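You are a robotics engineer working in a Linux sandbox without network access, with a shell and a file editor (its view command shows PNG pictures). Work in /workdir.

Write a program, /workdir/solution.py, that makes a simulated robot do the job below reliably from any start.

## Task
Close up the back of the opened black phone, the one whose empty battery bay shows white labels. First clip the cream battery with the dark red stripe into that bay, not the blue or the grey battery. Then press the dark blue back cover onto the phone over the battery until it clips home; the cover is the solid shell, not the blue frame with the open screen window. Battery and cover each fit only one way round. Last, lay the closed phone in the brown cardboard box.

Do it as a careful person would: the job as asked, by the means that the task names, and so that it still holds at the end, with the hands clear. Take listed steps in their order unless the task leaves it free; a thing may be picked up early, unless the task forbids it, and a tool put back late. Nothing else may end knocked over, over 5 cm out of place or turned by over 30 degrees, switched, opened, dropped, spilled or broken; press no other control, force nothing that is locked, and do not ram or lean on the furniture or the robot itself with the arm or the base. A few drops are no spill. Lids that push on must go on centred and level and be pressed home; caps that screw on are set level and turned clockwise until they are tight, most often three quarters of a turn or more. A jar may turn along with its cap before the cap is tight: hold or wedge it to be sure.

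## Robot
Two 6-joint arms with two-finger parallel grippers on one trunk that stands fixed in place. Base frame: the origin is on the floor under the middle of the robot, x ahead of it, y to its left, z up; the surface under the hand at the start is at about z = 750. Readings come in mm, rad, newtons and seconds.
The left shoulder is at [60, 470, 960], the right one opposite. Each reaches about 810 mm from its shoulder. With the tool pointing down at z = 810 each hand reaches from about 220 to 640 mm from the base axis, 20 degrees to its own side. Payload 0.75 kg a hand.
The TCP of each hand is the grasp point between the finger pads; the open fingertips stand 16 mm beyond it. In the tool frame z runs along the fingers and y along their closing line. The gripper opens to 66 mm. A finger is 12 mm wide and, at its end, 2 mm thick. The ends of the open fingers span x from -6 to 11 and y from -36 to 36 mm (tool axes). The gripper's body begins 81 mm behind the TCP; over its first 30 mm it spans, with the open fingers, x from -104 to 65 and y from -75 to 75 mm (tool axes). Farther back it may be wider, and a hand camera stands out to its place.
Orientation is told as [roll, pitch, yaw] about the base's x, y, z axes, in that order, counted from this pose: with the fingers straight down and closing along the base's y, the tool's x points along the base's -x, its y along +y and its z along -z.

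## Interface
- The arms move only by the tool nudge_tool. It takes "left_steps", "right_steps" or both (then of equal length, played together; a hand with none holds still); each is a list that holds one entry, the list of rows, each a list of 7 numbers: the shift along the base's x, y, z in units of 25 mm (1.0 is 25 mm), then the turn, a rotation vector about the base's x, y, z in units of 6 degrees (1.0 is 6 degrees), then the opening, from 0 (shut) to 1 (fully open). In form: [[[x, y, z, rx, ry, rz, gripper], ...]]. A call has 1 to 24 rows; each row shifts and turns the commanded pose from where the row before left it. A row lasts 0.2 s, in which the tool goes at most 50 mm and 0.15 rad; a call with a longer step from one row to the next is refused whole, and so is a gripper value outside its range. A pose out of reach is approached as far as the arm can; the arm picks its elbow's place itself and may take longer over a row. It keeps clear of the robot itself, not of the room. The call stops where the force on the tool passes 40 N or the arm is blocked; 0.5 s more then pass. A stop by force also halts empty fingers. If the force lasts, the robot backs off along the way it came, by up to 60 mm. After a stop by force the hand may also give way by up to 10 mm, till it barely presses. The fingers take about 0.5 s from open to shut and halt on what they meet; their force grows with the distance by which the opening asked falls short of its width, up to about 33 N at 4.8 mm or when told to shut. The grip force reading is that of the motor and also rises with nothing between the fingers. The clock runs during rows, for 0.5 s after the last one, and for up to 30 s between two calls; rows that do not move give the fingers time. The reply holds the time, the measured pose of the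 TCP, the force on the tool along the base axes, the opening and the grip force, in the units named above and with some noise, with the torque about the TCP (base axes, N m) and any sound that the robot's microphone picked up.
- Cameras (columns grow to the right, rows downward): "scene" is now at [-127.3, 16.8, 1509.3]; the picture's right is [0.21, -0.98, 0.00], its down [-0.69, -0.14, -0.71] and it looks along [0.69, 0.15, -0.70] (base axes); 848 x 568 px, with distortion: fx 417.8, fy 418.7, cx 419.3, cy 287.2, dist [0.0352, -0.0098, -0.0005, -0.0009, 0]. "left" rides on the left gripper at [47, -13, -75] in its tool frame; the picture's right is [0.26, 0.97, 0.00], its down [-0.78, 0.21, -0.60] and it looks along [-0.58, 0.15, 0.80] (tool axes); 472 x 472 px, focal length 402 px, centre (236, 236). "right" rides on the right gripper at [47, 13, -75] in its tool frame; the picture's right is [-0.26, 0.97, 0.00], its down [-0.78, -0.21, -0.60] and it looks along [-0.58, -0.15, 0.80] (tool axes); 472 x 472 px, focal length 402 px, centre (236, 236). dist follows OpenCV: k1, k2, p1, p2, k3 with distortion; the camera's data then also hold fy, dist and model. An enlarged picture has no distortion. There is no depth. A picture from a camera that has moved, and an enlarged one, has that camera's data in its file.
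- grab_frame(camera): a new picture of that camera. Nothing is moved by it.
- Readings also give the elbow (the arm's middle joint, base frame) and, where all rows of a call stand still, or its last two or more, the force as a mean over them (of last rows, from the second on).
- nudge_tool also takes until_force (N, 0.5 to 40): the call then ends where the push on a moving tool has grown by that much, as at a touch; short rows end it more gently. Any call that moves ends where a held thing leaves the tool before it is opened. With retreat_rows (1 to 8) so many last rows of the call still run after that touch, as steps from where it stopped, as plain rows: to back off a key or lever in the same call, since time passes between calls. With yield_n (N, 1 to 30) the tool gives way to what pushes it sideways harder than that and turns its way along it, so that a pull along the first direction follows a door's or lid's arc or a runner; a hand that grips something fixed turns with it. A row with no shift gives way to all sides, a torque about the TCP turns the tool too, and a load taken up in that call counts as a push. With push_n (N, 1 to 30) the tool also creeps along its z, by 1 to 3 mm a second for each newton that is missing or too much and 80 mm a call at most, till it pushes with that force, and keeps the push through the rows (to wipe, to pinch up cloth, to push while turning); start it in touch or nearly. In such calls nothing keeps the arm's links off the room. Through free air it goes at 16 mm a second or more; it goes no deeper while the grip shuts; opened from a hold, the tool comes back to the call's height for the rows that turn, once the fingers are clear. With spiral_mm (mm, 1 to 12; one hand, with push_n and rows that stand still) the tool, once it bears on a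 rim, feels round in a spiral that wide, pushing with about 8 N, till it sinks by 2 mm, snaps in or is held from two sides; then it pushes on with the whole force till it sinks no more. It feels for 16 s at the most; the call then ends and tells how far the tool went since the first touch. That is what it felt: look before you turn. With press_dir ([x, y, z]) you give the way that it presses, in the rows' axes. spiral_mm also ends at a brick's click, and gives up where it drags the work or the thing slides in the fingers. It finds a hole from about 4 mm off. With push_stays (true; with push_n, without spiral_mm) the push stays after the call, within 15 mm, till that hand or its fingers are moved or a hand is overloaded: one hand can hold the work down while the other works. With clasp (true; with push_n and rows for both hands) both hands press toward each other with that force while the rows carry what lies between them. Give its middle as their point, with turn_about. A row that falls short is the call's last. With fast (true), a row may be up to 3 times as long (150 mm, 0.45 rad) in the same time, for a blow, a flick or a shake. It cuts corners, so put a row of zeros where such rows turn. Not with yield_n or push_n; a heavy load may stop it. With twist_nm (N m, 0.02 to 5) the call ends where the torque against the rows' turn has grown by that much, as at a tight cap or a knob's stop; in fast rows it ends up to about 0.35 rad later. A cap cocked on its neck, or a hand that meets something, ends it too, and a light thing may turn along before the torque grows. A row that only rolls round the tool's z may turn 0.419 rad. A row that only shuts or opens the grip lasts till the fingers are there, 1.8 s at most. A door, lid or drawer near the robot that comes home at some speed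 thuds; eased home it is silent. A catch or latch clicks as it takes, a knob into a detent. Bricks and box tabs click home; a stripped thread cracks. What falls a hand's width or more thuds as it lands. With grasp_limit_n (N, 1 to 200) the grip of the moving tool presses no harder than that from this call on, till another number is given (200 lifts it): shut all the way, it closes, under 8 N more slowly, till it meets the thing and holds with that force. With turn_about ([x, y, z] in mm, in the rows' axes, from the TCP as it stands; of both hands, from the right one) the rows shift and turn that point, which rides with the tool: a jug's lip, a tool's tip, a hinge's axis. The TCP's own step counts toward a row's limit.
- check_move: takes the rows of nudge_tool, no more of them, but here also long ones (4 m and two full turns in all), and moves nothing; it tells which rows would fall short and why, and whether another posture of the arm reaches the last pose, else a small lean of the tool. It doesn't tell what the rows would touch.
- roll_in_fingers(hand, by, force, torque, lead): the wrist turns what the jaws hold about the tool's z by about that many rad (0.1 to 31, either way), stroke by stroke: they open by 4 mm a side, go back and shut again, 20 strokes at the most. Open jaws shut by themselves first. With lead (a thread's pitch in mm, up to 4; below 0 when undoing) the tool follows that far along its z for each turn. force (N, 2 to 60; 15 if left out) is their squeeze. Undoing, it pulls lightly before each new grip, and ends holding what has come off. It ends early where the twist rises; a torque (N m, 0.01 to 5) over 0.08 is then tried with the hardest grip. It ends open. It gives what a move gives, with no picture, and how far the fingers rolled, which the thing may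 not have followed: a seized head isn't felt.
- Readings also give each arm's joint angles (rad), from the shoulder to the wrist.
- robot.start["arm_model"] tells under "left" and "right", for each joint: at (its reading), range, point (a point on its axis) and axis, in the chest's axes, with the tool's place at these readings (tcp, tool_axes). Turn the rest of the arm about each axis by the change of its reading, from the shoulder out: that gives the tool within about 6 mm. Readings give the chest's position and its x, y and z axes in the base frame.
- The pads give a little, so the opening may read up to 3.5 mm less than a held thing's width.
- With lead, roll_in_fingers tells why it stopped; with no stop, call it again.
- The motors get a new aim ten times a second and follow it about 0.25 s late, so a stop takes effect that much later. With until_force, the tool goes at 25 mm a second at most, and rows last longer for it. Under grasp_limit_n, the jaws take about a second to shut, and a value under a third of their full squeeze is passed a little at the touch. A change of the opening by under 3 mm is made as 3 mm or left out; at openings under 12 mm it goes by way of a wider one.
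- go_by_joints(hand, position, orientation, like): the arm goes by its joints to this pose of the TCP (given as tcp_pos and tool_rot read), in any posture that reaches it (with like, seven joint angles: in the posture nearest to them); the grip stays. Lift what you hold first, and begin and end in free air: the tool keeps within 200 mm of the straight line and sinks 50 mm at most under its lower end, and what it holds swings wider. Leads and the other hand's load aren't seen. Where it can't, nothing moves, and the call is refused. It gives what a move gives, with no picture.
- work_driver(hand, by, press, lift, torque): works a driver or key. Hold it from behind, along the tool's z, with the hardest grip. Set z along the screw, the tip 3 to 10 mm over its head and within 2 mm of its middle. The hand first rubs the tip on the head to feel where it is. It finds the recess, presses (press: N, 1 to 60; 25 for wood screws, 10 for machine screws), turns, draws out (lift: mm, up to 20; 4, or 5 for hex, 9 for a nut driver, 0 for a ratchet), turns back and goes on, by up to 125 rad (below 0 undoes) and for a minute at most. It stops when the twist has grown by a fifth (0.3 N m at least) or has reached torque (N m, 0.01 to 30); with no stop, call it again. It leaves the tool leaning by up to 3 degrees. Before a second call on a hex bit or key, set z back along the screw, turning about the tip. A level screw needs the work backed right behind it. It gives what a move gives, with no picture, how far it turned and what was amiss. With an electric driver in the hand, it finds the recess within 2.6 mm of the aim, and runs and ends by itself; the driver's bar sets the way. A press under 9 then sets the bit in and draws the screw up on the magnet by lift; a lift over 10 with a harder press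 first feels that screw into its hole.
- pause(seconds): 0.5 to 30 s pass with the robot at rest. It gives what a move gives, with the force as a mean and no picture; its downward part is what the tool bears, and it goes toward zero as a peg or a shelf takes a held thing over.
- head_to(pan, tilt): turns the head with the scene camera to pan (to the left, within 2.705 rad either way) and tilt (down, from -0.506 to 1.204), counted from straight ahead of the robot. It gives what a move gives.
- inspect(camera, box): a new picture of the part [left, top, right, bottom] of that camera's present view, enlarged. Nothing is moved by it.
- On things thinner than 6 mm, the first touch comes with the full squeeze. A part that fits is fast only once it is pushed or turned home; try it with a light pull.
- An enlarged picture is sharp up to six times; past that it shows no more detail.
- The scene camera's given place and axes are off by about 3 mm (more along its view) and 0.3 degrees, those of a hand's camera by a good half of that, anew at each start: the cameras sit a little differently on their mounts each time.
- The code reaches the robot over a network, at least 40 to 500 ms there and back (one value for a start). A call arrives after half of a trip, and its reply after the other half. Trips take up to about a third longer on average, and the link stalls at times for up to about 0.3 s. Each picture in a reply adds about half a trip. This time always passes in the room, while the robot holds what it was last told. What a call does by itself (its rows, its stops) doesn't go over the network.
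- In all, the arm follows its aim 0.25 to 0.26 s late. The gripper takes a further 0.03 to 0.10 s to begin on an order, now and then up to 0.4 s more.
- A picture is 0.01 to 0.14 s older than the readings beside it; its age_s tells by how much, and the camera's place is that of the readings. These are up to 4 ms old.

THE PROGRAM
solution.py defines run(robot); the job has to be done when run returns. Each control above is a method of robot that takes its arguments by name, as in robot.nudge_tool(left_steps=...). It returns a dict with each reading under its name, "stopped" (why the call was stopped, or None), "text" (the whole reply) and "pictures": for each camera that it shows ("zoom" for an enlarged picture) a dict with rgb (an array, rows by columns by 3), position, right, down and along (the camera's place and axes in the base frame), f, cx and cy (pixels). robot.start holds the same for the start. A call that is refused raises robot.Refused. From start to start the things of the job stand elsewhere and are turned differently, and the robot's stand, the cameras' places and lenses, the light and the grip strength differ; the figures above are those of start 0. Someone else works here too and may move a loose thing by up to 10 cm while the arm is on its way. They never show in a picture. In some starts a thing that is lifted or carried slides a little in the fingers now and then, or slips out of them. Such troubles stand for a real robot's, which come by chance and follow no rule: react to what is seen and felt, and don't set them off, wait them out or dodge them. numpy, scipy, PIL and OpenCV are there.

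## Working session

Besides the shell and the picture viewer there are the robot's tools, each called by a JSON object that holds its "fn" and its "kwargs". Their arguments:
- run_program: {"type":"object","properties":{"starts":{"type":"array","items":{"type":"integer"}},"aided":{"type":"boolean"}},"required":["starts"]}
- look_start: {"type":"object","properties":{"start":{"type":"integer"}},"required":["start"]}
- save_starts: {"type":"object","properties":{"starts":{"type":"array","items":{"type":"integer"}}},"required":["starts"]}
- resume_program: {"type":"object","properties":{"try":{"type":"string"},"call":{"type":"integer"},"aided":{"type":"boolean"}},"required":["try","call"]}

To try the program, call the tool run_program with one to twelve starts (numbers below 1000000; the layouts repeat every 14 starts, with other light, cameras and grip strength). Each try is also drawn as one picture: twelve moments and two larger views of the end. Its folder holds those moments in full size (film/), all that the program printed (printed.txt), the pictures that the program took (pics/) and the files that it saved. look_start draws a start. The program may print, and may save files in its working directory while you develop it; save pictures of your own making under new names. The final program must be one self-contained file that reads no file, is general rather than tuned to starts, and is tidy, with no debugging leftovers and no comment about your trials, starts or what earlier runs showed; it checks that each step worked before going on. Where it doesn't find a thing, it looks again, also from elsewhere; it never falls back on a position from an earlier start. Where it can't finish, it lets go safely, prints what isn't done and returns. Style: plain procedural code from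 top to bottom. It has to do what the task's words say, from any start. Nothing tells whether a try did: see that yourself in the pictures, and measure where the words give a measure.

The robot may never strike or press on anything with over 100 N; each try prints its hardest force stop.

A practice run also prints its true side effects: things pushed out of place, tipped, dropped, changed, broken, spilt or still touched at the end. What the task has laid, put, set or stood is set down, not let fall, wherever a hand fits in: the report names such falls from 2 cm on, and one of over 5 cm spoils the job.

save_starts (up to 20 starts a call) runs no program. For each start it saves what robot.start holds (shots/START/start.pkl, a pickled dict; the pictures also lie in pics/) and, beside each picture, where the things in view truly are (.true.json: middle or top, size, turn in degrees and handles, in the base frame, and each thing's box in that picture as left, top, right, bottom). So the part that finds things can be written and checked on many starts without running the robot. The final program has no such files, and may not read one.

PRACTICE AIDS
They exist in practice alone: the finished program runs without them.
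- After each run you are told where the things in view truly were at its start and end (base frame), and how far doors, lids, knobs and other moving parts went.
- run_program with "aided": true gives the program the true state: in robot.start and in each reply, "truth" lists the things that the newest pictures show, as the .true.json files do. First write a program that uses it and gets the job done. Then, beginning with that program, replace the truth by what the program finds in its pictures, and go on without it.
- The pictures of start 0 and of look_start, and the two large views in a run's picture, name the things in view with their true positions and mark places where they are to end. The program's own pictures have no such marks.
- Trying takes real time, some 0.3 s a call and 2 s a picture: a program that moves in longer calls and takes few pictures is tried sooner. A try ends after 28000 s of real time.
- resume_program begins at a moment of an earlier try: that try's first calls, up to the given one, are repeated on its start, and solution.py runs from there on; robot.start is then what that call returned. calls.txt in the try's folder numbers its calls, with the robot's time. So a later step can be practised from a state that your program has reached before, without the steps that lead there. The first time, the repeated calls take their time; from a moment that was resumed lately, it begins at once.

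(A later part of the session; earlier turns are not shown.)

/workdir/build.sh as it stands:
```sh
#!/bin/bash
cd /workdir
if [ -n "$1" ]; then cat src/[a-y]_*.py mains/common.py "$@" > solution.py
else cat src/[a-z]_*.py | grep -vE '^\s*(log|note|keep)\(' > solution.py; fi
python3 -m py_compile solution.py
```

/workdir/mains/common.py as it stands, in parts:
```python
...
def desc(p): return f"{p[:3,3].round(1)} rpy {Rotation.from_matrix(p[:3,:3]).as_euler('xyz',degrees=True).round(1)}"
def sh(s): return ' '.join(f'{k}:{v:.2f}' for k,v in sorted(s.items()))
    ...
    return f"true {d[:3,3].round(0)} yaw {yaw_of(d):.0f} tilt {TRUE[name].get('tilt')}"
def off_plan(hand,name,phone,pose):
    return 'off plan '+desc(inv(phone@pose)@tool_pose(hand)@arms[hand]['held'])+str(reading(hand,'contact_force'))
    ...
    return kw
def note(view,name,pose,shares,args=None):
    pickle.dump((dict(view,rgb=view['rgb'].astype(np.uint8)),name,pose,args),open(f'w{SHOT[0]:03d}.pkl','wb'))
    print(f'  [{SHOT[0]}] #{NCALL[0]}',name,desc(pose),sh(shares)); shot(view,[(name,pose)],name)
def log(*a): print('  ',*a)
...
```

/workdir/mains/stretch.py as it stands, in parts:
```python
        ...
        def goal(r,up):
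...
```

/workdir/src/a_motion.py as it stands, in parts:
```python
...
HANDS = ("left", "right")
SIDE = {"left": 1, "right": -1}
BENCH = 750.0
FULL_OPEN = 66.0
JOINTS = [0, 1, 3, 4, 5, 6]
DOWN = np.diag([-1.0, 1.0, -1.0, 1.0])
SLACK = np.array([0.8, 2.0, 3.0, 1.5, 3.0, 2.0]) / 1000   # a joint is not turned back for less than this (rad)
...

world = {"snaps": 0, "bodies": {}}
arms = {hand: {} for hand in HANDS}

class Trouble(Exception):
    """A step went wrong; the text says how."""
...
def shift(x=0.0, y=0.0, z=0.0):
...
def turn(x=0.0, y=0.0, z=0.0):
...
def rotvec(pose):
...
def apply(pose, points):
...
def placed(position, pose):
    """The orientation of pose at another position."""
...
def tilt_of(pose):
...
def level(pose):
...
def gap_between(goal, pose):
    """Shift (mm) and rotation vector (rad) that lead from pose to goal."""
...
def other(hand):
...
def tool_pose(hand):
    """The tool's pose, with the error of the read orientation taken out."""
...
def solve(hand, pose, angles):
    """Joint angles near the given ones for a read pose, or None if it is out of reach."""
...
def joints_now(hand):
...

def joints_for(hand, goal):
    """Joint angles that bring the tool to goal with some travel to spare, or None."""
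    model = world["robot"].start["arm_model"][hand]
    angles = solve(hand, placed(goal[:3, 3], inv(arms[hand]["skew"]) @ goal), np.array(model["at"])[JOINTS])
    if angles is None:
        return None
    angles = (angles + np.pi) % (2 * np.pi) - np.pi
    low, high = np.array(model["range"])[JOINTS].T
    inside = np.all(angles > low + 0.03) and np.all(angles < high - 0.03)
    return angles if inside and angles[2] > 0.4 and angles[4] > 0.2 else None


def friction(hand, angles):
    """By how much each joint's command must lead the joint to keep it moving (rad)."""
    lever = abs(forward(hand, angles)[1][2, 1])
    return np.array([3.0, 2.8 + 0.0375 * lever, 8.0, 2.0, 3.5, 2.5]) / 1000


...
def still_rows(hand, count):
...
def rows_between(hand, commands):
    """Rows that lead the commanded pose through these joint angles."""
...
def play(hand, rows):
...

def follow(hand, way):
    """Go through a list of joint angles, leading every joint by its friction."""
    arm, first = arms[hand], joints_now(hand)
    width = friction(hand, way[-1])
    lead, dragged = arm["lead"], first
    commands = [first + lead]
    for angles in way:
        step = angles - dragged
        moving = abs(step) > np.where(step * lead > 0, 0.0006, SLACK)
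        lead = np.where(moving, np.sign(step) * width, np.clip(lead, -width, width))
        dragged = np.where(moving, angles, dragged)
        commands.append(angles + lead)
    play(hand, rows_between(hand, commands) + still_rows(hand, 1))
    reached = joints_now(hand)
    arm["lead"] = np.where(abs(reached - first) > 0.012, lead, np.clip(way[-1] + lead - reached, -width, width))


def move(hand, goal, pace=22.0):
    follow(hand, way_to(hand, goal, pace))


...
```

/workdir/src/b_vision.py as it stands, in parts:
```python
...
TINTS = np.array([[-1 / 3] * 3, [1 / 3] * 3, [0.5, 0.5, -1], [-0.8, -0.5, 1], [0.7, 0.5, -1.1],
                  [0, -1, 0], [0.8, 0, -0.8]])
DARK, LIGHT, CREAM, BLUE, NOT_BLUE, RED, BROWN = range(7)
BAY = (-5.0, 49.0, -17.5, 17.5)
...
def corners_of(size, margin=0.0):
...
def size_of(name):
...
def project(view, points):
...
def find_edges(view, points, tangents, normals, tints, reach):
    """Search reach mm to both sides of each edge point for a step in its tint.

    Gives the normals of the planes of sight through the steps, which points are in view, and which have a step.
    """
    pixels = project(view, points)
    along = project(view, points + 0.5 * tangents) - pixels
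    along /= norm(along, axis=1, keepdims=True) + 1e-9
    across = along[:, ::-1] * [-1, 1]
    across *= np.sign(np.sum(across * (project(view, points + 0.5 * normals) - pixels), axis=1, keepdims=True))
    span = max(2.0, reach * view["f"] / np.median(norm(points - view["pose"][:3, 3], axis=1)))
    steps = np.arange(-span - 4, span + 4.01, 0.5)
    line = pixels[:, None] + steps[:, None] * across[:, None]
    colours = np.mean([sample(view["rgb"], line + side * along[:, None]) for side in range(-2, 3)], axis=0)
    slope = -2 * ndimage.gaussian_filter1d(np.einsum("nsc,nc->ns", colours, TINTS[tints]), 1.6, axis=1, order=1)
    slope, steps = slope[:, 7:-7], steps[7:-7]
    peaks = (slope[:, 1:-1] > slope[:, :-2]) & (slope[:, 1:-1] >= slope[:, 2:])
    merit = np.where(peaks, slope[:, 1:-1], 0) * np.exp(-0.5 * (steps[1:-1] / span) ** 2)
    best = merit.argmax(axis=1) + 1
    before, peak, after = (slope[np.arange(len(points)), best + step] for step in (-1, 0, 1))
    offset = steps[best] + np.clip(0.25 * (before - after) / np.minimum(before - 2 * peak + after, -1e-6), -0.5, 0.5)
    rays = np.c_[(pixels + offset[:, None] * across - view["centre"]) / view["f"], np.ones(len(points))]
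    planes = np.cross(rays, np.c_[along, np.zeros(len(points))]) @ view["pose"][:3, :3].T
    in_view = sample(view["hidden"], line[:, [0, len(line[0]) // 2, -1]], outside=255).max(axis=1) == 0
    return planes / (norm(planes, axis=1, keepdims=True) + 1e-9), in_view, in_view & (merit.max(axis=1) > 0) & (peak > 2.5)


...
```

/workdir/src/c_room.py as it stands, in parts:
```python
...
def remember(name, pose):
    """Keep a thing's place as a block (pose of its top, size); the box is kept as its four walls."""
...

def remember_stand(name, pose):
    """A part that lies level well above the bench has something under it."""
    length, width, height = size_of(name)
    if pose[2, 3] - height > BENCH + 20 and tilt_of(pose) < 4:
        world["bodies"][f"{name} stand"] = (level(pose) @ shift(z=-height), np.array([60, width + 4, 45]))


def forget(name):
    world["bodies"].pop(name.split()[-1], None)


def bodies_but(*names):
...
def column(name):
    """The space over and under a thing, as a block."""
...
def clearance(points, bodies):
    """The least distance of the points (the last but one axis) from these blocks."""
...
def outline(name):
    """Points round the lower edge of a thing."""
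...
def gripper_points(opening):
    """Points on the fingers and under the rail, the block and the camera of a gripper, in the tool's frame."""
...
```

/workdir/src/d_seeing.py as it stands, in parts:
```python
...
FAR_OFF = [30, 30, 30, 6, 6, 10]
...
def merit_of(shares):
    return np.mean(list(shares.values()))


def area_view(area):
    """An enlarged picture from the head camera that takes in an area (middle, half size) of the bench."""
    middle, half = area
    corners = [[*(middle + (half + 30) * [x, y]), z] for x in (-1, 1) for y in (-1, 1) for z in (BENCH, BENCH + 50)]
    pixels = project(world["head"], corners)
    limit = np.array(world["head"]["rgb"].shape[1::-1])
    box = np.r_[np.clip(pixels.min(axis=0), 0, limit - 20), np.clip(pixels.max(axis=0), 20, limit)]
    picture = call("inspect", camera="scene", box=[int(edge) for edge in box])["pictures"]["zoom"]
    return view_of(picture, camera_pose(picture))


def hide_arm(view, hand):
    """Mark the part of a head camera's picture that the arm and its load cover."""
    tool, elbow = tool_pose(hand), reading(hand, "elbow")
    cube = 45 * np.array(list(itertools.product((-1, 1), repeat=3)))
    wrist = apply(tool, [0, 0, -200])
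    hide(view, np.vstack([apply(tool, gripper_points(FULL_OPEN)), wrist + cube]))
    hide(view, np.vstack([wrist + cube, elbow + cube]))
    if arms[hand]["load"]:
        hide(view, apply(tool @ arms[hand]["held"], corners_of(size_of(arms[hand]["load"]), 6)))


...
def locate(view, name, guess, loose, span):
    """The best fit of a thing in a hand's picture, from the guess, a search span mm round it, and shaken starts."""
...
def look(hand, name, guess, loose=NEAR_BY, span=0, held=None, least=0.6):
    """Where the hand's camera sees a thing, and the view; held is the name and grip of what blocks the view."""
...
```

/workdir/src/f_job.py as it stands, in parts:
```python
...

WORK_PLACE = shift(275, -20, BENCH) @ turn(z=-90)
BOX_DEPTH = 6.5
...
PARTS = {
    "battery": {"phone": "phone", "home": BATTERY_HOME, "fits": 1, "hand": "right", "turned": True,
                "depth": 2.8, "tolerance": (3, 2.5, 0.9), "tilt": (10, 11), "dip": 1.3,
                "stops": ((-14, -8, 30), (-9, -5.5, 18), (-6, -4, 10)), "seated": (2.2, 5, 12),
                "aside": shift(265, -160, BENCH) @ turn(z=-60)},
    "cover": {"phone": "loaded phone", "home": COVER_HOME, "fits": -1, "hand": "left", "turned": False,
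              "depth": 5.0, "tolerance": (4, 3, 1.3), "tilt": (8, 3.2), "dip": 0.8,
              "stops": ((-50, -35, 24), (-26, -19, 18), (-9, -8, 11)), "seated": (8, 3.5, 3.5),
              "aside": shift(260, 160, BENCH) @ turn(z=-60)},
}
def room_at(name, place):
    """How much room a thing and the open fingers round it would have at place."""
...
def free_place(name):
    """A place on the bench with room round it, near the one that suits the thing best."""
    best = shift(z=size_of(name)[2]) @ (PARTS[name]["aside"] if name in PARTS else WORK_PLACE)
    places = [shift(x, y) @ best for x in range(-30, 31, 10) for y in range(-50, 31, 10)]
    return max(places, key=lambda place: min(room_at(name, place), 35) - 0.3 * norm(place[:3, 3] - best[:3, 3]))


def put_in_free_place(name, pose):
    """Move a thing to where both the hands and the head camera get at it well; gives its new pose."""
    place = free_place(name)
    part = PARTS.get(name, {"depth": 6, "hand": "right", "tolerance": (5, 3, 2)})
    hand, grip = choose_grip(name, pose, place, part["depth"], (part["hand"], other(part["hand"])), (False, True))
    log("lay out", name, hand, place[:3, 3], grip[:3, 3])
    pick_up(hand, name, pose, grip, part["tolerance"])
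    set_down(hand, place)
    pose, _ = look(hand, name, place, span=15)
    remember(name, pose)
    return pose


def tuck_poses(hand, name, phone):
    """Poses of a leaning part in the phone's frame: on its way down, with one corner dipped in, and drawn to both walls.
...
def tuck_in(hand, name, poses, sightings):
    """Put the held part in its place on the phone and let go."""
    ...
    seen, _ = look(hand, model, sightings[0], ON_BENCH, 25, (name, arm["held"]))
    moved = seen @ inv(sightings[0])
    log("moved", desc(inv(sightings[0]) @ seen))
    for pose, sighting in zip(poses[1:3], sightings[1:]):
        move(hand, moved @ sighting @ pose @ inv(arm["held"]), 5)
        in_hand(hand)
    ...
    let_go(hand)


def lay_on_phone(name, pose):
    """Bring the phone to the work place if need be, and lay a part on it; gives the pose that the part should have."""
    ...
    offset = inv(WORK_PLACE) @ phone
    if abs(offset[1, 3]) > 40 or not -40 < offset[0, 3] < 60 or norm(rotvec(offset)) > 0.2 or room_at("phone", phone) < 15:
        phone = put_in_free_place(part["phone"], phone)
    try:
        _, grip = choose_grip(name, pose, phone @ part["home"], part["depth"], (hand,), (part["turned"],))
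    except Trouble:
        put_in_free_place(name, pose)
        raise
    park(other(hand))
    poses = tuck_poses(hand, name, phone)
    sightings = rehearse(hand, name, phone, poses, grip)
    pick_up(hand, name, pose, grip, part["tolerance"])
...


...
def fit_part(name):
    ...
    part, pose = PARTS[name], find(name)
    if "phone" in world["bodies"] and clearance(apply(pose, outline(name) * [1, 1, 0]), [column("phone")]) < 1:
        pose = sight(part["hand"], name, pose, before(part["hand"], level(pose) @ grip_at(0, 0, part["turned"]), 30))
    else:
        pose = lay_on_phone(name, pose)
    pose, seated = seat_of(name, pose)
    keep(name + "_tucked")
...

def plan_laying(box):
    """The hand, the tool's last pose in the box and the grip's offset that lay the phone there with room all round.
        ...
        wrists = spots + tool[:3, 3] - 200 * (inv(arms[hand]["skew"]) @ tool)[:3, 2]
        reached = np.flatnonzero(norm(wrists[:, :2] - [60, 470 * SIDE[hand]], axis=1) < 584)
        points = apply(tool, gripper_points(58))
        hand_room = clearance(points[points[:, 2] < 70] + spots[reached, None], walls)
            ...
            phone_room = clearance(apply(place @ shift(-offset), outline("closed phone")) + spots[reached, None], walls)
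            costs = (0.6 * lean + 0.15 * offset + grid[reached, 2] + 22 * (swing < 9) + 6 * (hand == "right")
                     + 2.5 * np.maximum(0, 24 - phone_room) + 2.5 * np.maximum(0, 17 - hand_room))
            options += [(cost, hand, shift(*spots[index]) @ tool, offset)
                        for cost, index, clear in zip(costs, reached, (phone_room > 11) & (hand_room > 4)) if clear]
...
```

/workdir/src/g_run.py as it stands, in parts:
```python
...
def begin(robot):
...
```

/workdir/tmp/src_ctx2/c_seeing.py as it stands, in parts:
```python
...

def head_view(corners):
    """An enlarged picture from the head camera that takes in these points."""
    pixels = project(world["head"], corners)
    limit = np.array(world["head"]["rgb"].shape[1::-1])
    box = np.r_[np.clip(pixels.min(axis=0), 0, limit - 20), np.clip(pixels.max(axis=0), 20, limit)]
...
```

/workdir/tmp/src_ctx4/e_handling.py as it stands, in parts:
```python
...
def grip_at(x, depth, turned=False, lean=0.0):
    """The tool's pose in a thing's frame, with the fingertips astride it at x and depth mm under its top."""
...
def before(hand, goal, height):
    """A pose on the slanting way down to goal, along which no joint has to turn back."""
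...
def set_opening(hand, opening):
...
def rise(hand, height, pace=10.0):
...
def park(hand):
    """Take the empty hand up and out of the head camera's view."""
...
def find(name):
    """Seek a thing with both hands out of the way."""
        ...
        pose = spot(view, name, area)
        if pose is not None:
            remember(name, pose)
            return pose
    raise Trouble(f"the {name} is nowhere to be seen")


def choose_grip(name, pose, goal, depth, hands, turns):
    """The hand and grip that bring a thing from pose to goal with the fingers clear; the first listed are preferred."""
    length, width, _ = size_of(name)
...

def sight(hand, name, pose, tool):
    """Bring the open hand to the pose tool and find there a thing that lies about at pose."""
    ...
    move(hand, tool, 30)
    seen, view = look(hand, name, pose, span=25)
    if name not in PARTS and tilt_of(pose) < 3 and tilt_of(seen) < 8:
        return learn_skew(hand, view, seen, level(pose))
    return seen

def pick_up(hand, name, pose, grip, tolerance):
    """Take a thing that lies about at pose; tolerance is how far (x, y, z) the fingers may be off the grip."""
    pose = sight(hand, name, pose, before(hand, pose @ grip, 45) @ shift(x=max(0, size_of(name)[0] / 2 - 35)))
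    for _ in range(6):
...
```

```bash
cd /workdir
python3 - <<'E'
s=open('src/a_motion.py').read()
s=s.replace('''
world = {''','''STRETCHED = 0.9                                           # elbow angle (rad) under which the arm is nearly straight

world = {''')
a=s.index('def joints_for'); b=s.index('def friction')
s=s[:a]+'''def joints_for(hand, goal):
    """Joint angles that bring the tool to goal, clear of the trunk and with some travel to spare, or None."""
    model = world["robot"].start["arm_model"][hand]
    pose = placed(goal[:3, 3], inv(arms[hand]["skew"]) @ goal)
    knuckles = apply(pose, list(itertools.product((-8, 8), (-33, 33), [-65])))
    angles = solve(hand, pose, np.array(model["at"])[JOINTS])
    if angles is None or knuckles[:, 0].min() < 208 - 0.3 * (goal[2, 3] - BENCH - 22):
        return None
    angles = (angles + np.pi) % (2 * np.pi) - np.pi
    low, high = np.array(model["range"])[JOINTS].T
    inside = np.all(angles > low + 0.03) and np.all(angles < high - 0.03)
    return angles if inside and angles[2] > 0.4 and angles[4] > 0.2 else None


'''+s[b:]
a=s.index('def follow'); b=s.index('def move(')
s=s[:a]+'''def in_turns(way):
    """The way, with shoulder and elbow taking turns where a nearly straight arm has them turn opposite ways.

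    Their friction together would read as a force that stops the arm. The joint that lifts the hand goes first.
    """
    result = way[:1]
    for angles in way[1:]:
        step = angles - result[-1]
        if min(angles[2], result[-1][2]) > STRETCHED or step[1] * step[2] >= 0:
            result.append(angles)
            continue
        pieces = int(np.ceil(abs(step[2]) / 0.12))
        for _ in range(pieces):
            lifted, there = result[-1] + np.minimum(step, 0) * [0, 1, 1, 0, 0, 0] / pieces, result[-1] + step / pieces
            result += [lifted, lifted, there, there]
    return result


def follow(hand, way):
    """Go through a list of joint angles, leading every joint by its friction."""
    arm, first = arms[hand], joints_now(hand)
    width = friction(hand, way[-1])
    lead, dragged = arm["lead"], first
    commands = [first + lead]
    for previous, angles in itertools.pairwise(in_turns([first] + way)):
        step = angles - dragged
        moving = abs(step) > np.where(step * lead > 0, 0.0006, SLACK)
        lead = np.where(moving, np.sign(step) * width, np.clip(lead, -width, width))
        if angles[2] < STRETCHED and lead[1] * lead[2] < 0:
            lead[1:3] *= moving[1:3]
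            commands.append(previous + lead * [1, 0, 0, 1, 1, 1])
        dragged = np.where(moving, angles, dragged)
        commands.append(angles + lead)
    play(hand, rows_between(hand, commands) + still_rows(hand, 1))
    reached = joints_now(hand)
    arm["lead"] = np.where(abs(reached - first) > 0.012, lead, np.clip(way[-1] + lead - reached, -width, width))


'''+s[b:]
s=s.replace('itertools.pairwise(in_turns([first] + way))','zip(way, way[1:])').replace('''    lead, dragged = arm["lead"], first
''','''    way, lead, dragged = in_turns([first] + way), arm["lead"], first
''')
open('src/a_motion.py','w').write(s)

s=open('src/b_vision.py').read()
s=s.replace('''    slope = -2 * ndimage.gaussian_filter1d(np.einsum("nsc,nc->ns", colours, TINTS[tints]), 1.6, axis=1, order=1)
''','''    slopes = -2 * ndimage.gaussian_filter1d(colours, 1.6, axis=1, order=1)
    slope = np.einsum("nsc,nc->ns", slopes, TINTS[tints])
    slope = np.where(tints[:, None] == WINDOW, np.maximum(slope, abs(slopes.mean(axis=2)) / 2), slope)
''')
s=s.replace('NOT_BLUE','WINDOW')
open('src/b_vision.py','w').write(s)

s=open('src/d_seeing.py').read()
s=s.replace('''    return np.mean(list(shares.values()))''','''    return np.average(list(shares.values()), weights=[1 + (part == "body") for part in shares])''')
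s=s.replace('''def area_view(area):
    """An enlarged picture from the head camera that takes in an area (middle, half size) of the bench."""
    middle, half = area
    corners = [[*(middle + (half + 30) * [x, y]), z] for x in (-1, 1) for y in (-1, 1) for z in (BENCH, BENCH + 50)]
    pixels = project(world["head"], corners)
''','''def head_view(corners):
    """An enlarged picture from the head camera that takes in these points."""
    pixels = project(world["head"], corners)
''')
s=s.replace('''def hide_arm(''','''def area_view(area):
    """An enlarged picture of an area (middle, half size) of the bench."""
    middle, half = area
    return head_view([[*(middle + (half + 30) * [x, y]), z] for x in (-1, 1) for y in (-1, 1) for z in (BENCH, BENCH + 50)])


def hide_arm(''')
open('src/d_seeing.py','w').write(s)

s=open('src/c_room.py').read()
a=s.index('def remember_stand'); b=s.index('def forget')
s=s[:a]+'''def remember_stand(name, pose):
    """A part that lies level well above the bench has something under it."""
    _, width, height = size_of(name)
    if pose[2, 3] - height > BENCH + 20 and tilt_of(pose) < 4:
        world["bodies"][f"{name} stand"] = (level(pose) @ shift(z=-height), np.array([58, width + 4, 45]))


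'''+s[b:]
open('src/c_room.py','w').write(s)

s=open('src/e_handling.py').read()
s=s.replace('''        if pose is not None:
            remember(name, pose)
            return pose
''','''        if pose is not None:
            if name != "box" and "tool" not in view:
                view = head_view(apply(pose, corners_of(size_of(name), 15)))
                pose, shares = locate(view, name, pose, FAR_OFF, 0)
                note(view, name, pose, shares, tag=true_pose(name))
            remember(name, pose)
            return pose
''')
a=s.index('def choose_grip'); b=s.index('def sight')
s=s[:a]+'''def finger_room(hand, name, tool, opening):
    """How far the gripper keeps from other things on its slanting way down to tool; what the thing lies on is let off."""
    points = [apply(before(hand, tool, height), gripper_points(opening)) for height in (3, 12, 24, 40)]
    return clearance(np.vstack(points), bodies_but(name.split()[-1]))


def choose_grip(name, pose, goal, depth, hands, turns):
    """The hand and grip that bring a thing from pose to goal with the fingers clear, or None; the first hand is preferred."""
    length, width, _ = size_of(name)
    options = []
    for hand, turned, x in itertools.product(hands, turns, length * np.array([0, -0.12, 0.12, -0.24, 0.24, -0.34, 0.34])):
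        grip = grip_at(x, depth, turned)
        stops = [joints_for(hand, stop) for stop in (pose @ grip, before(hand, pose @ grip, 45), shift(z=5) @ goal @ grip)]
        room = finger_room(hand, name, pose @ grip, min(width + 15, FULL_OPEN))
        if room > 2 and all(stop is not None for stop in stops):
            cost = 4 * hands.index(hand) + 2 * abs(stops[2][5] - stops[0][5]) + 0.15 * abs(x) + 2 * max(0, 10 - room)
            options.append((cost, hand, grip))
    return min(options, key=lambda option: option[0])[1:] if options else None


'''+s[b:]
s=s.replace('''    seen, view = look(hand, name, pose, span=25)
''','''    seen, view = look(hand, name, pose, span=25)
    if norm(seen[:3, 3] - pose[:3, 3]) > 22 or norm(rotvec(seen @ inv(pose))) > 0.25:
        raise Trouble(f"the {name} has been moved")
''')
s=s.replace('before(hand, pose @ grip, 45) @ shift(x=max(0, size_of(name)[0] / 2 - 35)))','before(hand, pose @ grip, 55) @ shift(x=max(0, size_of(name)[0] / 2 - 35)))')
s+='''

def drag_clear(name, pose):
    """Slide a thing that leaves no room for the fingers into the open, with the fingertips on its top."""
    others = bodies_but(name.split()[-1])
    options = []
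    for angle in range(0, 360, 20):
        stride = 45 * turn(z=angle)[:3, 0]
        rooms = [clearance(apply(shift(*part * stride) @ pose, outline(name)), others) for part in (0, 0.3, 1)]
        off_middle = np.maximum(0, abs(pose[:2, 3] + stride[:2] - [300, 0]) - [25, 170]).sum()
        options.append((off_middle - min(rooms[2], 35) + 3 * max(0, min(rooms[0], 8) - rooms[1]), stride))
    stride = min(options, key=lambda option: option[0])[1]
    options = []
    for hand, x, y, yaw in itertools.product(HANDS, (0, -0.25, 0.25), (0, -0.2, 0.2), range(0, 360, 45)):
        grip = shift(*size_of(name) * [x, y, 0]) @ turn(z=yaw) @ grip_at(0, 0)
        stops = [joints_for(hand, stop @ pose @ grip) for stop in (np.eye(4), shift(*stride))]
        if all(stop is not None and stop[2] > STRETCHED for stop in stops):
            room = finger_room(hand, name, pose @ grip, 8)
            options.append((15 * (abs(x) + abs(y)) + abs(stops[0][5]) + 2 * max(0, 12 - room), hand, grip))
    if not options:
        raise Trouble(f"no hand reaches the {name}")
    _, hand, grip = min(options, key=lambda option: option[0])
    log("drag", name, hand, stride, desc(grip))
    pose = sight(hand, name, pose, before(hand, pose @ grip, 55))
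    set_opening(hand, 8)
    for height in (15, 2, -8):
        move(hand, before(hand, pose @ grip, height), 5)
    move(hand, shift(*stride + [0, 0, -8]) @ tool_pose(hand), 4)
    rise(hand, 40)
'''
open('src/e_handling.py','w').write(s)

s=open('src/f_job.py').read()
s=s.replace('WORK_PLACE = shift(275, -20, BENCH)','WORK_PLACE = shift(280, -30, BENCH)')
s=s.replace('shift(265, -160, BENCH)','shift(275, -165, BENCH)').replace('shift(260, 160, BENCH)','shift(275, 130, BENCH)')
s=s.replace('((-50, -35, 24), (-26, -19, 18), (-9, -8, 11))','((-100, -18, 32), (-40, -13, 19), (-9, -7, 11))')
s=s.replace('for x in range(-30, 31, 10) for y in range(-50, 31, 10)]','for x in range(-10, 31, 5) for y in range(-40, 31, 5)]')
s=s.replace('''    return max(places, key=lambda place: min(room_at(name, place), 35) - 0.3 * norm(place[:3, 3] - best[:3, 3]))''',
'''    return max(places, key=lambda place: min(room_at(name, place), 25) - 0.2 * norm(place[:3, 3] - best[:3, 3]))''')
s=s.replace('''    hand, grip = choose_grip(name, pose, place, part["depth"], (part["hand"], other(part["hand"])), (False, True))
''','''    choice = choose_grip(name, pose, place, part["depth"], (part["hand"], other(part["hand"])), (False, True))
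    if not choice:
        drag_clear(name, pose)
        raise Trouble(f"the {name} left no room for the fingers")
    hand, grip = choice
''')
s=s.replace('''    if abs(offset[1, 3]) > 40 or not -40 < offset[0, 3] < 60 or norm(rotvec(offset)) > 0.2 or room_at("phone", phone) < 15:''',
'''    if not (-18 < offset[1, 3] < 40 and -38 < offset[0, 3] < 50 and norm(rotvec(offset)) < 0.2 and room_at("phone", phone) > 6):''')
s=s.replace('''    try:
        _, grip = choose_grip(name, pose, phone @ part["home"], part["depth"], (hand,), (part["turned"],))
    except Trouble:
        put_in_free_place(name, pose)
        raise
    park(other(hand))
''','''    choice = choose_grip(name, pose, phone @ part["home"], part["depth"], (hand,), (part["turned"],))
    if not choice or abs(choice[1][0, 3]) > 0.2 * size_of(name)[0] + 3.2:
        put_in_free_place(name, pose)
        raise Trouble(f"the {name} lay awkwardly for the {hand} hand")
    grip = choice[1]
    park(other(hand))
''')
s=s.replace('''    moved = seen @ inv(sightings[0])
    log("moved", desc(inv(sightings[0]) @ seen))''','''    log("moved", desc(inv(sightings[0]) @ seen))
    moved = seen @ inv(sightings[0]) if norm(seen[:2, 3] - sightings[0][:2, 3]) > 2 else np.eye(4)''')
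s=s.replace('''    if "phone" in world["bodies"] and clearance(apply(pose, outline(name) * [1, 1, 0]), [column("phone")]) < 1:
        pose = sight(part["hand"], name, pose, before(part["hand"], level(pose) @ grip_at(0, 0, part["turned"]), 30))
    else:
        pose = lay_on_phone(name, pose)
''','''    if "phone" not in world["bodies"] or clearance(apply(pose, outline(name)), [column("phone")]) > 1:
        pose = lay_on_phone(name, pose)
    elif np.all(abs(gap_between(world["bodies"]["phone"][0] @ part["home"], pose)) < [12, 12, 15, 0.3, 0.3, 0.15]):
        pose = sight(part["hand"], name, pose, before(part["hand"], level(pose) @ grip_at(0, 0, part["turned"]), 30))
    else:
        put_in_free_place(name, pose)
        pose = lay_on_phone(name, find(name))
''')
s=s.replace('''            costs = (0.6 * lean + 0.15 * offset + grid[reached, 2] + 22 * (swing < 9) + 6 * (hand == "right")
''','''            costs = (0.6 * lean + 0.15 * offset + grid[reached, 2] + 22 * (swing < 9) + 6 * (hand == "right")
                     + 0.25 * np.maximum(0, stretch[reached] - 545)
''')
s=s.replace('''        reached = np.flatnonzero(norm(wrists[:, :2] - [60, 470 * SIDE[hand]], axis=1) < 584)
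''','''        stretch = norm(wrists[:, :2] - [60, 470 * SIDE[hand]], axis=1)
        reached = np.flatnonzero(stretch < 584)
''')
open('src/f_job.py','w').write(s)

s=open('mains/common.py').read()
s=s.replace('def note(view,name,pose,shares,args=None):','def note(view,name,pose,shares,args=None,tag=""):').replace("desc(pose),sh(shares)); shot","desc(pose),sh(shares),tag); shot")
s=s.replace('def off_plan(','''def true_pose(name):
    t=TRUE.get({'closed phone':'cover'}.get(name,name.split()[-1]))
    return f"TRUE {[int(v) for v in t['centre'][:2]]} top {t['foot_top_z'][1]:.0f} yaw {t['yaw']-90:.0f} tilt {t.get('tilt')}" if t else ''
def off_plan(''')
open('mains/common.py','w').write(s)
E
python3 --version; ./build.sh mains/full.py && cat > t_grip.py <<'E'
from lib import *
def log(*a): pass
class R: pass
for s in range(14):
    r=R(); r.start=pickle.load(open(f'shots/{s}/start.pkl','rb')); world['bodies']={}; begin(r)
    T={t['name']:t for t in json.load(open(glob.glob(f'shots/{s}/pics/*scene*.true.json')[0]))['things'] if 'centre' in t}
    P=lambda n:shift(*T[n]['centre'][:2],T[n]['foot_top_z'][1])@turn(z=T[n]['yaw']-90)
    for n,k in (('battery','cream phone battery'),('cover','phone back cover')): remember(n,P(k)); remember_stand(n,P(k))
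    remember('box',P('box for repaired phones')@turn(z=90))
    ph=P('opened keypad phone'); pl=free_place('phone'); c=choose_grip('phone',ph,pl,6,('right','left'),(False,True))
    out=[s,pl[:2,3],round(float(room_at('phone',pl))),c and (c[0],c[1][0,3],round(float(finger_room(c[0],'phone',ph@c[1],62))))]
    remember('phone',pl)
    for n,p in PARTS.items():
        k={'battery':'cream phone battery','cover':'phone back cover'}[n]
        c=choose_grip(n,P(k),pl@p['home'],p['depth'],(p['hand'],),(p['turned'],))
        J=[joints_for(p['hand'],pl@q@c[1]) for q in tuck_poses(p['hand'],n,pl)]
        out+=[n[:3],c[1][0,3],[None if j is None else round(float(j[2]),2) for j in (J[0],J[1],J[-1])],free_place(n)[:2,3]]
    h,tool,off=plan_laying(P('box for repaired phones')@turn(z=90)); out+=[h[0],round(tilt_of(tool@DOWN)),round(float(joints_for(h,tool)[2]),2)]
    print(*out)
E
python3 t_grip.py
```

```text
Python 3.13.15
0 [270. -30.] 28 ('right', np.float64(3.2), 31) bat -3.2 [1.33, 1.3, 1.22] [ 265. -180.] cov 3.2 [1.78, 1.5, 1.24] [265. 130.] l 22 0.75
1 [280. -30.] 38 ('left', np.float64(3.2), 52) bat -3.2 [1.3, 1.27, 1.19] [ 275. -165.] cov 3.2 [1.76, 1.48, 1.22] [275. 130.] l 28 0.78
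2 [270. -30.] 28 ('right', np.float64(-3.2), 13) bat -3.2 [1.33, 1.3, 1.22] [ 265. -180.] cov 3.2 [1.78, 1.5, 1.24] [265. 130.] r 28 0.75Traceback (most recent call last):
  File "/workdir/t_grip.py", line 9, in <module>
    remember('box',P('box for repaired phones')@turn(z=90))
                   ~^^^^^^^^^^^^^^^^^^^^^^^^^^^
  File "/workdir/t_grip.py", line 7, in <lambda>
    P=lambda n:shift(*T[n]['centre'][:2],T[n]['foot_top_z'][1])@turn(z=T[n]['yaw']-90)
                      ~^^^
KeyError: 'box for repaired phones'
```

```bash
cd /workdir && python3 - <<'E'
s=open('t_grip.py').read()
s=s.replace("    P=lambda n:","    B=[t for t in json.load(open(glob.glob(f'shots/{s}/pics/*scene*.true.json')[0]))['things'] if t['name'].startswith('box') and 'top' in t][0]; BOX=shift(*B['top'])@shift(z=58)@turn(z=B['yaw'])\n    P=lambda n:").replace("P('box for repaired phones')@turn(z=90)","BOX").replace("c[1][0,3],round","float(c[1][0,3].round()),round")
open('t_grip.py','w').write(s)
E
python3 t_grip.py
```

```text
0 [270. -30.] 28 ('right', 3.0, 31) bat -3.2 [1.33, 1.3, 1.22] [ 265. -180.] cov 3.2 [1.78, 1.5, 1.24] [265. 130.] l 22 0.75
1 [280. -30.] 38 ('left', 3.0, 52) bat -3.2 [1.3, 1.27, 1.19] [ 275. -165.] cov 3.2 [1.76, 1.48, 1.22] [275. 130.] l 28 0.78
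2 [270. -30.] 28 ('right', -3.0, 13) bat -3.2 [1.33, 1.3, 1.22] [ 265. -180.] cov 3.2 [1.78, 1.5, 1.24] [265. 130.] r 28 0.75
3 [270. -30.] 28 ('right', -3.0, 46) bat -3.2 [1.33, 1.3, 1.22] [ 265. -180.] cov 3.2 [1.78, 1.5, 1.24] [265. 130.] r 31 0.81
4 [270. -30.] 28 ('right', -3.0, 31) bat -3.2 [1.33, 1.3, 1.22] [ 265. -180.] cov 3.2 [1.78, 1.5, 1.24] [265. 130.] l 28 0.75
5 [280. -30.] 48 ('right', -3.0, 29) bat -3.2 [1.3, 1.27, 1.19] [ 265. -205.] cov 3.2 [1.76, 1.48, 1.22] [265. 130.] r 10 0.74
6 [270. -30.] 28 ('right', -3.0, 50) bat -3.2 [1.33, 1.3, 1.22] [ 265. -180.] cov 3.2 [1.78, 1.5, 1.24] [265. 130.] r 31 0.81
7 [270. -30.] 28 ('right', -3.0, 36) bat -3.2 [1.33, 1.3, 1.22] [ 265. -180.] cov 3.2 [1.78, 1.5, 1.24] [265. 130.] l 31 0.76
8 [280. -30.] 48 ('right', -3.0, 42) bat -3.2 [1.3, 1.27, 1.19] [ 265. -205.] cov 3.2 [1.76, 1.48, 1.22] [265. 130.] r 31 0.78
9 [270. -30.] 28 ('right', -3.0, 45) bat -3.2 [1.33, 1.3, 1.22] [ 265. -180.] cov 3.2 [1.78, 1.5, 1.24] [265. 130.] r 28 0.84
10 [270. -30.] 28 ('right', -3.0, 51) bat -3.2 [1.33, 1.3, 1.22] [ 265. -180.] cov 3.2 [1.78, 1.5, 1.24] [265. 130.] l 25 0.82
11 [280. -30.] 67 ('right', -3.0, 46) bat -3.2 [1.3, 1.27, 1.19] [ 275. -165.] cov 3.2 [1.76, 1.48, 1.22] [275. 130.] r 28 0.75
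12 [270. -30.] 28 ('right', -3.0, 12) bat -3.2 [1.33, 1.3, 1.22] [ 265. -180.] cov 3.2 [1.78, 1.5, 1.24] [265. 130.] r 28 0.76
13 [280.   0.] 14 ('right', -42.0, 17) bat -3.2 [1.12, 1.08, 0.99] [ 275. -165.] cov 3.2 [1.88, 1.62, 1.39] [270. 135.] l 22 0.77
```

{"fn": "run_program", "kwargs": {"starts": [13,5,8,12], "aided": true}}

```text
start 13: the program ran to its end; ended at 433 s after 287 calls; force stops 0; side effects: none; picture: runs/035_start13/film.png
truly, at the start (base frame, mm): opened keypad phone middle [330.0, 14.0, 756.0], turned 89.0 degrees; box for repaired phones top [505.0, 11.0, 757.0], turned -87.0 degrees; phone back cover middle [350.0, 200.0, 781.0], turned 90.0 degrees; solder wire spool middle [366.0, 200.0, 763.0], turned 90.0 degrees; cream phone battery middle [350.0, -50.0, 788.0], turned 90.0 degrees; hot air station flex middle [465.0, 167.0, 760.0]; small transformer middle [354.0, -51.0, 767.0], turned 90.0 degrees; grey phone battery middle [495.0, 250.0, 753.0], turned 172.0 degrees; hot air station plug middle [460.0, 400.0, 783.0], turned 90.0 degrees; hot air heat knob middle [419.0, -202.0, 808.0], turned to -0.0 degrees (shut -120.0, open 120.0); blue phone battery middle [555.0, 225.0, 753.0], turned -160.0 degrees; hot air switch middle [424.0, -245.0, 807.0], turned to 12.0 degrees (shut 12.0, open -12.0); hot air station middle [495.0, -216.0, 817.0], turned -90.0 degrees; box for repaired phones middle [506.0, 11.0, 785.0], turned -87.0 degrees; cream socket adaptor middle [689.0, 283.0, 841.0], turned 80.0 degrees; charging hub plug middle [460.0, 497.0, 783.0], turned 90.0 degrees
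truly, at the end (base frame, mm): opened keypad phone middle [503.0, 30.0, 762.0], turned -85.0 degrees; box for repaired phones top [506.0, 10.0, 757.0], turned -86.0 degrees; hot air switch middle [424.0, -245.0, 807.0], turned to 12.0 degrees (shut 12.0, open -12.0); solder wire spool middle [366.0, 200.0, 763.0], turned 90.0 degrees; hot air heat knob middle [419.0, -202.0, 808.0], turned to -0.0 degrees (shut -120.0, open 120.0); green flux lid middle [280.0, 530.0, 771.0], turned 90.0 degrees; hot air station plug middle [460.0, 400.0, 783.0], turned 90.0 degrees; flux jar middle [280.0, 530.0, 762.0], turned 90.0 degrees; hot air station middle [495.0, -216.0, 817.0], turned -90.0 degrees; charging hub plug middle [460.0, 497.0, 783.0], turned 90.0 degrees; grey phone battery middle [495.0, 250.0, 753.0], turned 172.0 degrees; hot air station flex middle [466.0, 166.0, 760.0]; small transformer middle [354.0, -50.0, 767.0], turned 90.0 degrees; black phone charger middle [460.0, 594.0, 792.0], turned 90.0 degrees; blue phone battery middle [555.0, 225.0, 753.0], turned -160.0 degrees; parts tray middle [280.0, 650.0, 759.0], turned 90.0 degrees
truly, parts that move: hot air heat knob turns from -120 (shut) to 120 (open) degrees: -0 at the start, -0 to -0 on the way, -0 at the end; hot air switch turns from 12 (shut) to -12 (open) degrees: 12 at the start, 12 to 12 on the way, 12 at the end

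start 5: the program ran to its end; ended at 1560 s after 800 calls; force stops 4, the hardest at 40 N; side effects: none; picture: runs/035_start5/film.png
truly, at the start (base frame, mm): opened keypad phone middle [358.0, -4.0, 756.0], turned 58.0 degrees; box for repaired phones top [532.0, -66.0, 752.0], turned 85.0 degrees; cream phone battery middle [350.0, -150.0, 788.0], turned 90.0 degrees; hot air heat knob middle [419.0, -302.0, 808.0], turned to -0.0 degrees (shut -120.0, open 120.0); small transformer middle [355.0, -150.0, 767.0], turned 90.0 degrees; phone back cover middle [350.0, 100.0, 781.0], turned 90.0 degrees; hot air station middle [495.0, -316.0, 817.0], turned -90.0 degrees; hot air switch middle [424.0, -345.0, 807.0], turned to 12.0 degrees (shut 12.0, open -12.0); solder wire spool middle [366.0, 100.0, 763.0], turned 90.0 degrees; hot air handpiece middle [534.0, -238.0, 795.0], turned -180.0 degrees; hot air cradle middle [543.0, -238.0, 780.0], turned 90.0 degrees; box for repaired phones middle [532.0, -66.0, 780.0], turned 85.0 degrees; hot air station flex middle [463.0, 68.0, 757.0]; grey phone battery middle [495.0, 150.0, 753.0], turned 172.0 degrees; hot air station plug middle [460.0, 300.0, 783.0], turned 90.0 degrees; blue phone battery middle [555.0, 125.0, 753.0], turned -160.0 degrees
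truly, at the end (base frame, mm): opened keypad phone middle [530.0, -85.0, 759.0], turned 82.0 degrees; box for repaired phones top [532.0, -66.0, 752.0], turned 85.0 degrees; green flux lid middle [280.0, 430.0, 771.0], turned 90.0 degrees; flux jar middle [280.0, 430.0, 762.0], turned 90.0 degrees; hot air heat knob middle [419.0, -302.0, 808.0], turned to -0.0 degrees (shut -120.0, open 120.0); hot air switch middle [424.0, -345.0, 807.0], turned to 12.0 degrees (shut 12.0, open -12.0); hot air station plug middle [460.0, 300.0, 783.0], turned 90.0 degrees; charging hub plug middle [460.0, 397.0, 783.0], turned 90.0 degrees; hot air station middle [495.0, -316.0, 817.0], turned -90.0 degrees; small transformer middle [355.0, -150.0, 767.0], turned 90.0 degrees; parts tray middle [280.0, 550.0, 759.0], turned 90.0 degrees; black phone charger middle [460.0, 494.0, 792.0], turned 90.0 degrees; solder wire spool middle [373.0, 87.0, 763.0], turned 108.0 degrees; hot air handpiece middle [534.0, -238.0, 795.0], turned -180.0 degrees; hot air cradle middle [543.0, -238.0, 780.0], turned 90.0 degrees; grey phone battery middle [495.0, 150.0, 753.0], turned 172.0 degrees
truly, parts that move: hot air heat knob turns from -120 (shut) to 120 (open) degrees: -0 at the start, -0 to -0 on the way, -0 at the end; hot air switch turns from 12 (shut) to -12 (open) degrees: 12 at the start, 12 to 12 on the way, 12 at the end

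start 8: the program ran to its end; ended at 350 s after 208 calls; force stops 1, the hardest at 40 N; side effects: none; picture: runs/035_start8/film.png
truly, at the start (base frame, mm): opened keypad phone middle [268.0, -12.0, 756.0], turned 107.0 degrees; box for repaired phones top [574.0, -39.0, 752.0], turned 174.0 degrees; phone back cover middle [350.0, 100.0, 781.0], turned 90.0 degrees; solder wire spool middle [366.0, 100.0, 763.0], turned 90.0 degrees; cream phone battery middle [350.0, -150.0, 788.0], turned 90.0 degrees; small transformer middle [354.0, -151.0, 767.0], turned 90.0 degrees; hot air station flex middle [463.0, 68.0, 757.0]; hot air heat knob middle [419.0, -302.0, 808.0], turned to -0.0 degrees (shut -120.0, open 120.0); grey phone battery middle [495.0, 150.0, 753.0], turned 172.0 degrees; hot air switch middle [424.0, -345.0, 807.0], turned to 12.0 degrees (shut 12.0, open -12.0); hot air station plug middle [460.0, 300.0, 783.0], turned 90.0 degrees; hot air station middle [495.0, -316.0, 817.0], turned -90.0 degrees; blue phone battery middle [555.0, 125.0, 753.0], turned -160.0 degrees; hot air handpiece middle [534.0, -238.0, 795.0], turned -180.0 degrees; box for repaired phones middle [574.0, -39.0, 780.0], turned 174.0 degrees; hot air cradle middle [543.0, -238.0, 780.0], turned 90.0 degrees
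truly, at the end (base frame, mm): opened keypad phone middle [566.0, -28.0, 759.0], turned 98.0 degrees; box for repaired phones top [573.0, -39.0, 752.0], turned 174.0 degrees; green flux lid middle [280.0, 430.0, 771.0], turned 90.0 degrees; hot air heat knob middle [419.0, -302.0, 808.0], turned to -0.0 degrees (shut -120.0, open 120.0); hot air switch middle [424.0, -345.0, 807.0], turned to 12.0 degrees (shut 12.0, open -12.0); flux jar middle [280.0, 430.0, 762.0], turned 90.0 degrees; hot air station plug middle [460.0, 300.0, 783.0], turned 90.0 degrees; small transformer middle [355.0, -150.0, 767.0], turned 90.0 degrees; hot air station middle [495.0, -316.0, 817.0], turned -90.0 degrees; charging hub plug middle [460.0, 397.0, 783.0], turned 90.0 degrees; parts tray middle [280.0, 550.0, 759.0], turned 90.0 degrees; black phone charger middle [460.0, 494.0, 792.0], turned 90.0 degrees; solder wire spool middle [366.0, 100.0, 763.0], turned 90.0 degrees; hot air handpiece middle [534.0, -238.0, 795.0], turned -180.0 degrees; hot air cradle middle [543.0, -238.0, 780.0], turned 90.0 degrees; grey phone battery middle [495.0, 150.0, 753.0], turned 172.0 degrees
truly, parts that move: hot air heat knob turns from -120 (shut) to 120 (open) degrees: -0 at the start, -0 to -0 on the way, -0 at the end; hot air switch turns from 12 (shut) to -12 (open) degrees: 12 at the start, 12 to 12 on the way, 12 at the end

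start 12: the program ran to its end; ended at 449 s after 194 calls; force stops 0; side effects: battery tipped; picture: runs/035_start12/film.png
truly, at the start (base frame, mm): opened keypad phone middle [297.0, 64.0, 756.0], turned 76.0 degrees; box for repaired phones top [535.0, 0.0, 752.0], turned 96.0 degrees; phone back cover middle [350.0, 150.0, 781.0], turned 90.0 degrees; solder wire spool middle [366.0, 150.0, 763.0], turned 90.0 degrees; cream phone battery middle [350.0, -100.0, 788.0], turned 90.0 degrees; small transformer middle [354.0, -101.0, 767.0], turned 90.0 degrees; hot air station flex middle [463.0, 118.0, 757.0]; hot air heat knob middle [419.0, -252.0, 808.0], turned to -0.0 degrees (shut -120.0, open 120.0); grey phone battery middle [495.0, 200.0, 753.0], turned 172.0 degrees; hot air switch middle [424.0, -295.0, 807.0], turned to 12.0 degrees (shut 12.0, open -12.0); hot air station plug middle [460.0, 350.0, 783.0], turned 90.0 degrees; hot air station middle [495.0, -266.0, 817.0], turned -90.0 degrees; blue phone battery middle [555.0, 175.0, 753.0], turned -160.0 degrees; box for repaired phones middle [535.0, 0.0, 780.0], turned 96.0 degrees; hot air handpiece middle [534.0, -188.0, 795.0], turned -180.0 degrees; charging hub plug middle [460.0, 447.0, 783.0], turned 90.0 degrees
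truly, at the end (base frame, mm): opened keypad phone middle [271.0, -14.0, 756.0], turned 0.0 degrees; box for repaired phones top [535.0, 0.0, 752.0], turned 96.0 degrees; grey phone battery middle [495.0, 200.0, 753.0], turned 172.0 degrees; blue phone battery middle [555.0, 175.0, 753.0], turned -160.0 degrees; hot air station flex middle [463.0, 118.0, 757.0]; phone back cover middle [350.0, 150.0, 781.0], turned 90.0 degrees; hot air station plug middle [460.0, 350.0, 783.0], turned 90.0 degrees; cream socket adaptor middle [689.0, 233.0, 841.0], turned 80.0 degrees; solder wire spool middle [366.0, 150.0, 763.0], turned 90.0 degrees; box for repaired phones middle [535.0, 0.0, 780.0], turned 96.0 degrees; steel power unit middle [680.0, 311.0, 786.0], turned 107.0 degrees; blister of spare parts middle [728.0, 179.0, 753.0], turned 98.0 degrees; white cable offcut middle [733.0, 150.0, 752.0]; hot air switch middle [424.0, -295.0, 807.0], turned to 12.0 degrees (shut 12.0, open -12.0); hot air heat knob middle [419.0, -252.0, 808.0], turned to -0.0 degrees (shut -120.0, open 120.0); short link lead middle [780.0, 210.0, 786.0]
truly, parts that move: hot air heat knob turns from -120 (shut) to 120 (open) degrees: -0 at the start, -0 to -0 on the way, -0 at the end; hot air switch turns from 12 (shut) to -12 (open) degrees: 12 at the start, 12 to 12 on the way, 12 at the end
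```

```bash
cd /workdir; python3 sum.py 035 12; grep -h TRUE runs/035_*/out.txt | sed 's/ rpy / /g; s/\[ */[/g; s/  */ /g; s/:1.00//g' | cut -c1-150 | awk 'NR%3==0' | head -14
```

```text
== 035_start12 194 448.7 s gr reach: 0 troubles: 12 NOT DONE
! #71 right STOP SLIP
 TRUTH phone[271, -14, 756] y-90 t1 cover[350, 150, 781] y0 t0 battery[344, -63, 767] y-87 t90
! #83 the battery is not where the left hand expects it
Not done: clip the battery into the phone, press the back cover home, lay the phone in the box, take the hands away
== 035_start13 287 432.8 s nu reach: 0 troubles: 2 DONE
 SEAT battery [0.5 0.2 0.6] [-2.3 -1.3 0.5] true [-0 -0 2] y-0 t1
! #124 the cover lay awkwardly for the left hand
 TRUTH phone[285, -2, 756] y-89 t1 cover[267, 137, 754] y-62 t0 battery[286, -24, 758] y-89 t1
 SEAT cover [-2.6 -0.9 4.8] [4.4 -2.4 -0.4] true [-3 -1 6] y-0 t4
! #191 the cover did not clip in
 TRUTH phone[286, -2, 756] y-89 t1 cover[266, 139, 754] y-60 t0 battery[286, -24, 758] y-89 t1
 SEAT cover [1.2 -0.1 2.2] [-0.7 1.6 -1] true [0 1 2] y-0 t1
 lies [-17 -1.1 -43.3] [0.5 3.2 -88.5]
== 035_start5 800 1559.5 s n reach: 0 troubles: 13 DONE
! #67 right STOP SLIP
 TRUTH phone[280, -33, 756] y-90 t1 battery[311, -117, 753] y-44 t0 cover[350, 100, 781] y0 t0
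 SEAT battery [0.1 0.2 0.8] [-1.8 -1.8 0.3] true [0 0 2] y0 t1
 SEAT cover [-2 1.9 6.3] [7.4 -2.9 0.2] true [-2 -1 6] y0 t7
! #210 the cover did not clip in
 TRUTH phone[286, -31, 756] y-90 t1 battery[286, -53, 758] y-90 t1 cover[266, 137, 754] y-61 t0
 SEAT cover [4.6 2.2 -1.3] [0.3 3.5 -0.2] true [0 0 2] y-1 t1
! #277 the cover did not clip in
 TRUTH phone[289, -31, 756] y-90 t1 battery[289, -53, 758] y-90 t1 cover[267, 134, 754] y-61 t0
 SEAT cover [0.1 2.8 4] [-0.1 -2.5 -0.8] true [0 -0 4] y0 t3
! #343 the cover did not clip in
 TRUTH phone[292, -33, 756] y-91 t1 battery[291, -54, 758] y-91 t1 cover[268, 132, 754] y-60 t0
== 035_start8 208 349.9 s nu reach: 0 troubles: 3 DONE
! #28 the phone is not where the right hand expects it
 TRUTH phone[266, -5, 756] y16 t1 battery[350, -150, 788] y0 t0 cover[350, 100, 781] y0 t0
! #30 right STOP SLIP
 SEAT battery [0.4 0.3 0.8] [-1.8 -1.4 -0.2] true [0 0 2] y0 t1
 SEAT cover [1.1 0.9 1.2] [0.6 1.6 -0.2] true [0 1 2] y0 t1
 lies [-5.8 9.6 -47] [-1.4 -1.4 13.6]
! #205 right STOP the force on the tool passed its limit at 40 N (the readings are from after the stop)
 TRUTH phone[566, -28, 759] y8 t1 battery[588, -25, 761] y8 t1 cover[566, -28, 762] y8 t1
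 [6] #13 battery [338.8 -101.3 791.9] [0. -1.1 -0.2] body:0.83 cap stripe:0.91 TRUE [350, -100] top 790 yaw 0 tilt 0
 [31] #80 phone [264.1 -15.1 756.9] [0.3 0.4 -90.5] bay body:0.99 label plates TRUE [271, -14] top 761 yaw -90 tilt 1
 [40] #100 battery [528.9 167.6 772.1] [-2.2 0.1 109.5] body:0.72 cap stripe TRUE [344, -63] top 784 yaw -87 tilt 90
 [48] #113 phone [264.1 -15.1 756.9] [0.3 0.4 -90.5] bay body:0.99 label plates TRUE [271, -14] top 761 yaw -90 tilt 1
 [57] #133 battery [528.9 167.6 772. ] [-2.2 -0. 109.5] body:0.71 cap stripe TRUE [344, -63] top 784 yaw -87 tilt 90
 [64] #146 phone [264.1 -15.1 756.9] [0.3 0.4 -90.5] bay body:0.99 label plates TRUE [271, -14] top 761 yaw -90 tilt 1
 [74] #166 battery [529.2 167.7 771.8] [-2.1 -0.2 109.7] body:0.64 cap stripe TRUE [344, -63] top 784 yaw -87 tilt 90
 [82] #179 phone [264.1 -15.1 756.9] [0.3 0.4 -90.5] bay body:0.99 label plates TRUE [271, -14] top 761 yaw -90 tilt 1
 [1] #8 battery [347.9 -43.3 791.3] [-0.2 -1.4 0.1] body:0.97 cap stripe:0.91 TRUE [350, -50] top 790 yaw 0 tilt 0
 [8] #15 phone [330.8 21.1 756.9] [-0.9 -0.7 -1.5] bay body:0.99 label plates TRUE [330, 14] top 761 yaw -1 tilt 1
 [50] #129 cover [265.3 143. 758.9] [0.6 0.8 -62.2] body windows TRUE [267, 137] top 757 yaw -62 tilt 0
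 [79] #198 loaded phone [284.4 4.9 760.6] [-0.6 0.3 -88.8] battery:0.65 body:0.99 cap stripe TRUE [286, -2] top 761 yaw -89 tilt 1
 [3] #10 cover [348.1 99.4 785.5] [0.7 0.5 0.1] body:0.99 windows TRUE [350, 100] top 784 yaw 0 tilt 0
 [29] #72 battery [306.4 -115.2 760.5] [-0.4 -0. -44. ] body:0.97 cap stripe:0.91 TRUE [311, -117] top 755 yaw -44 tilt 0
```

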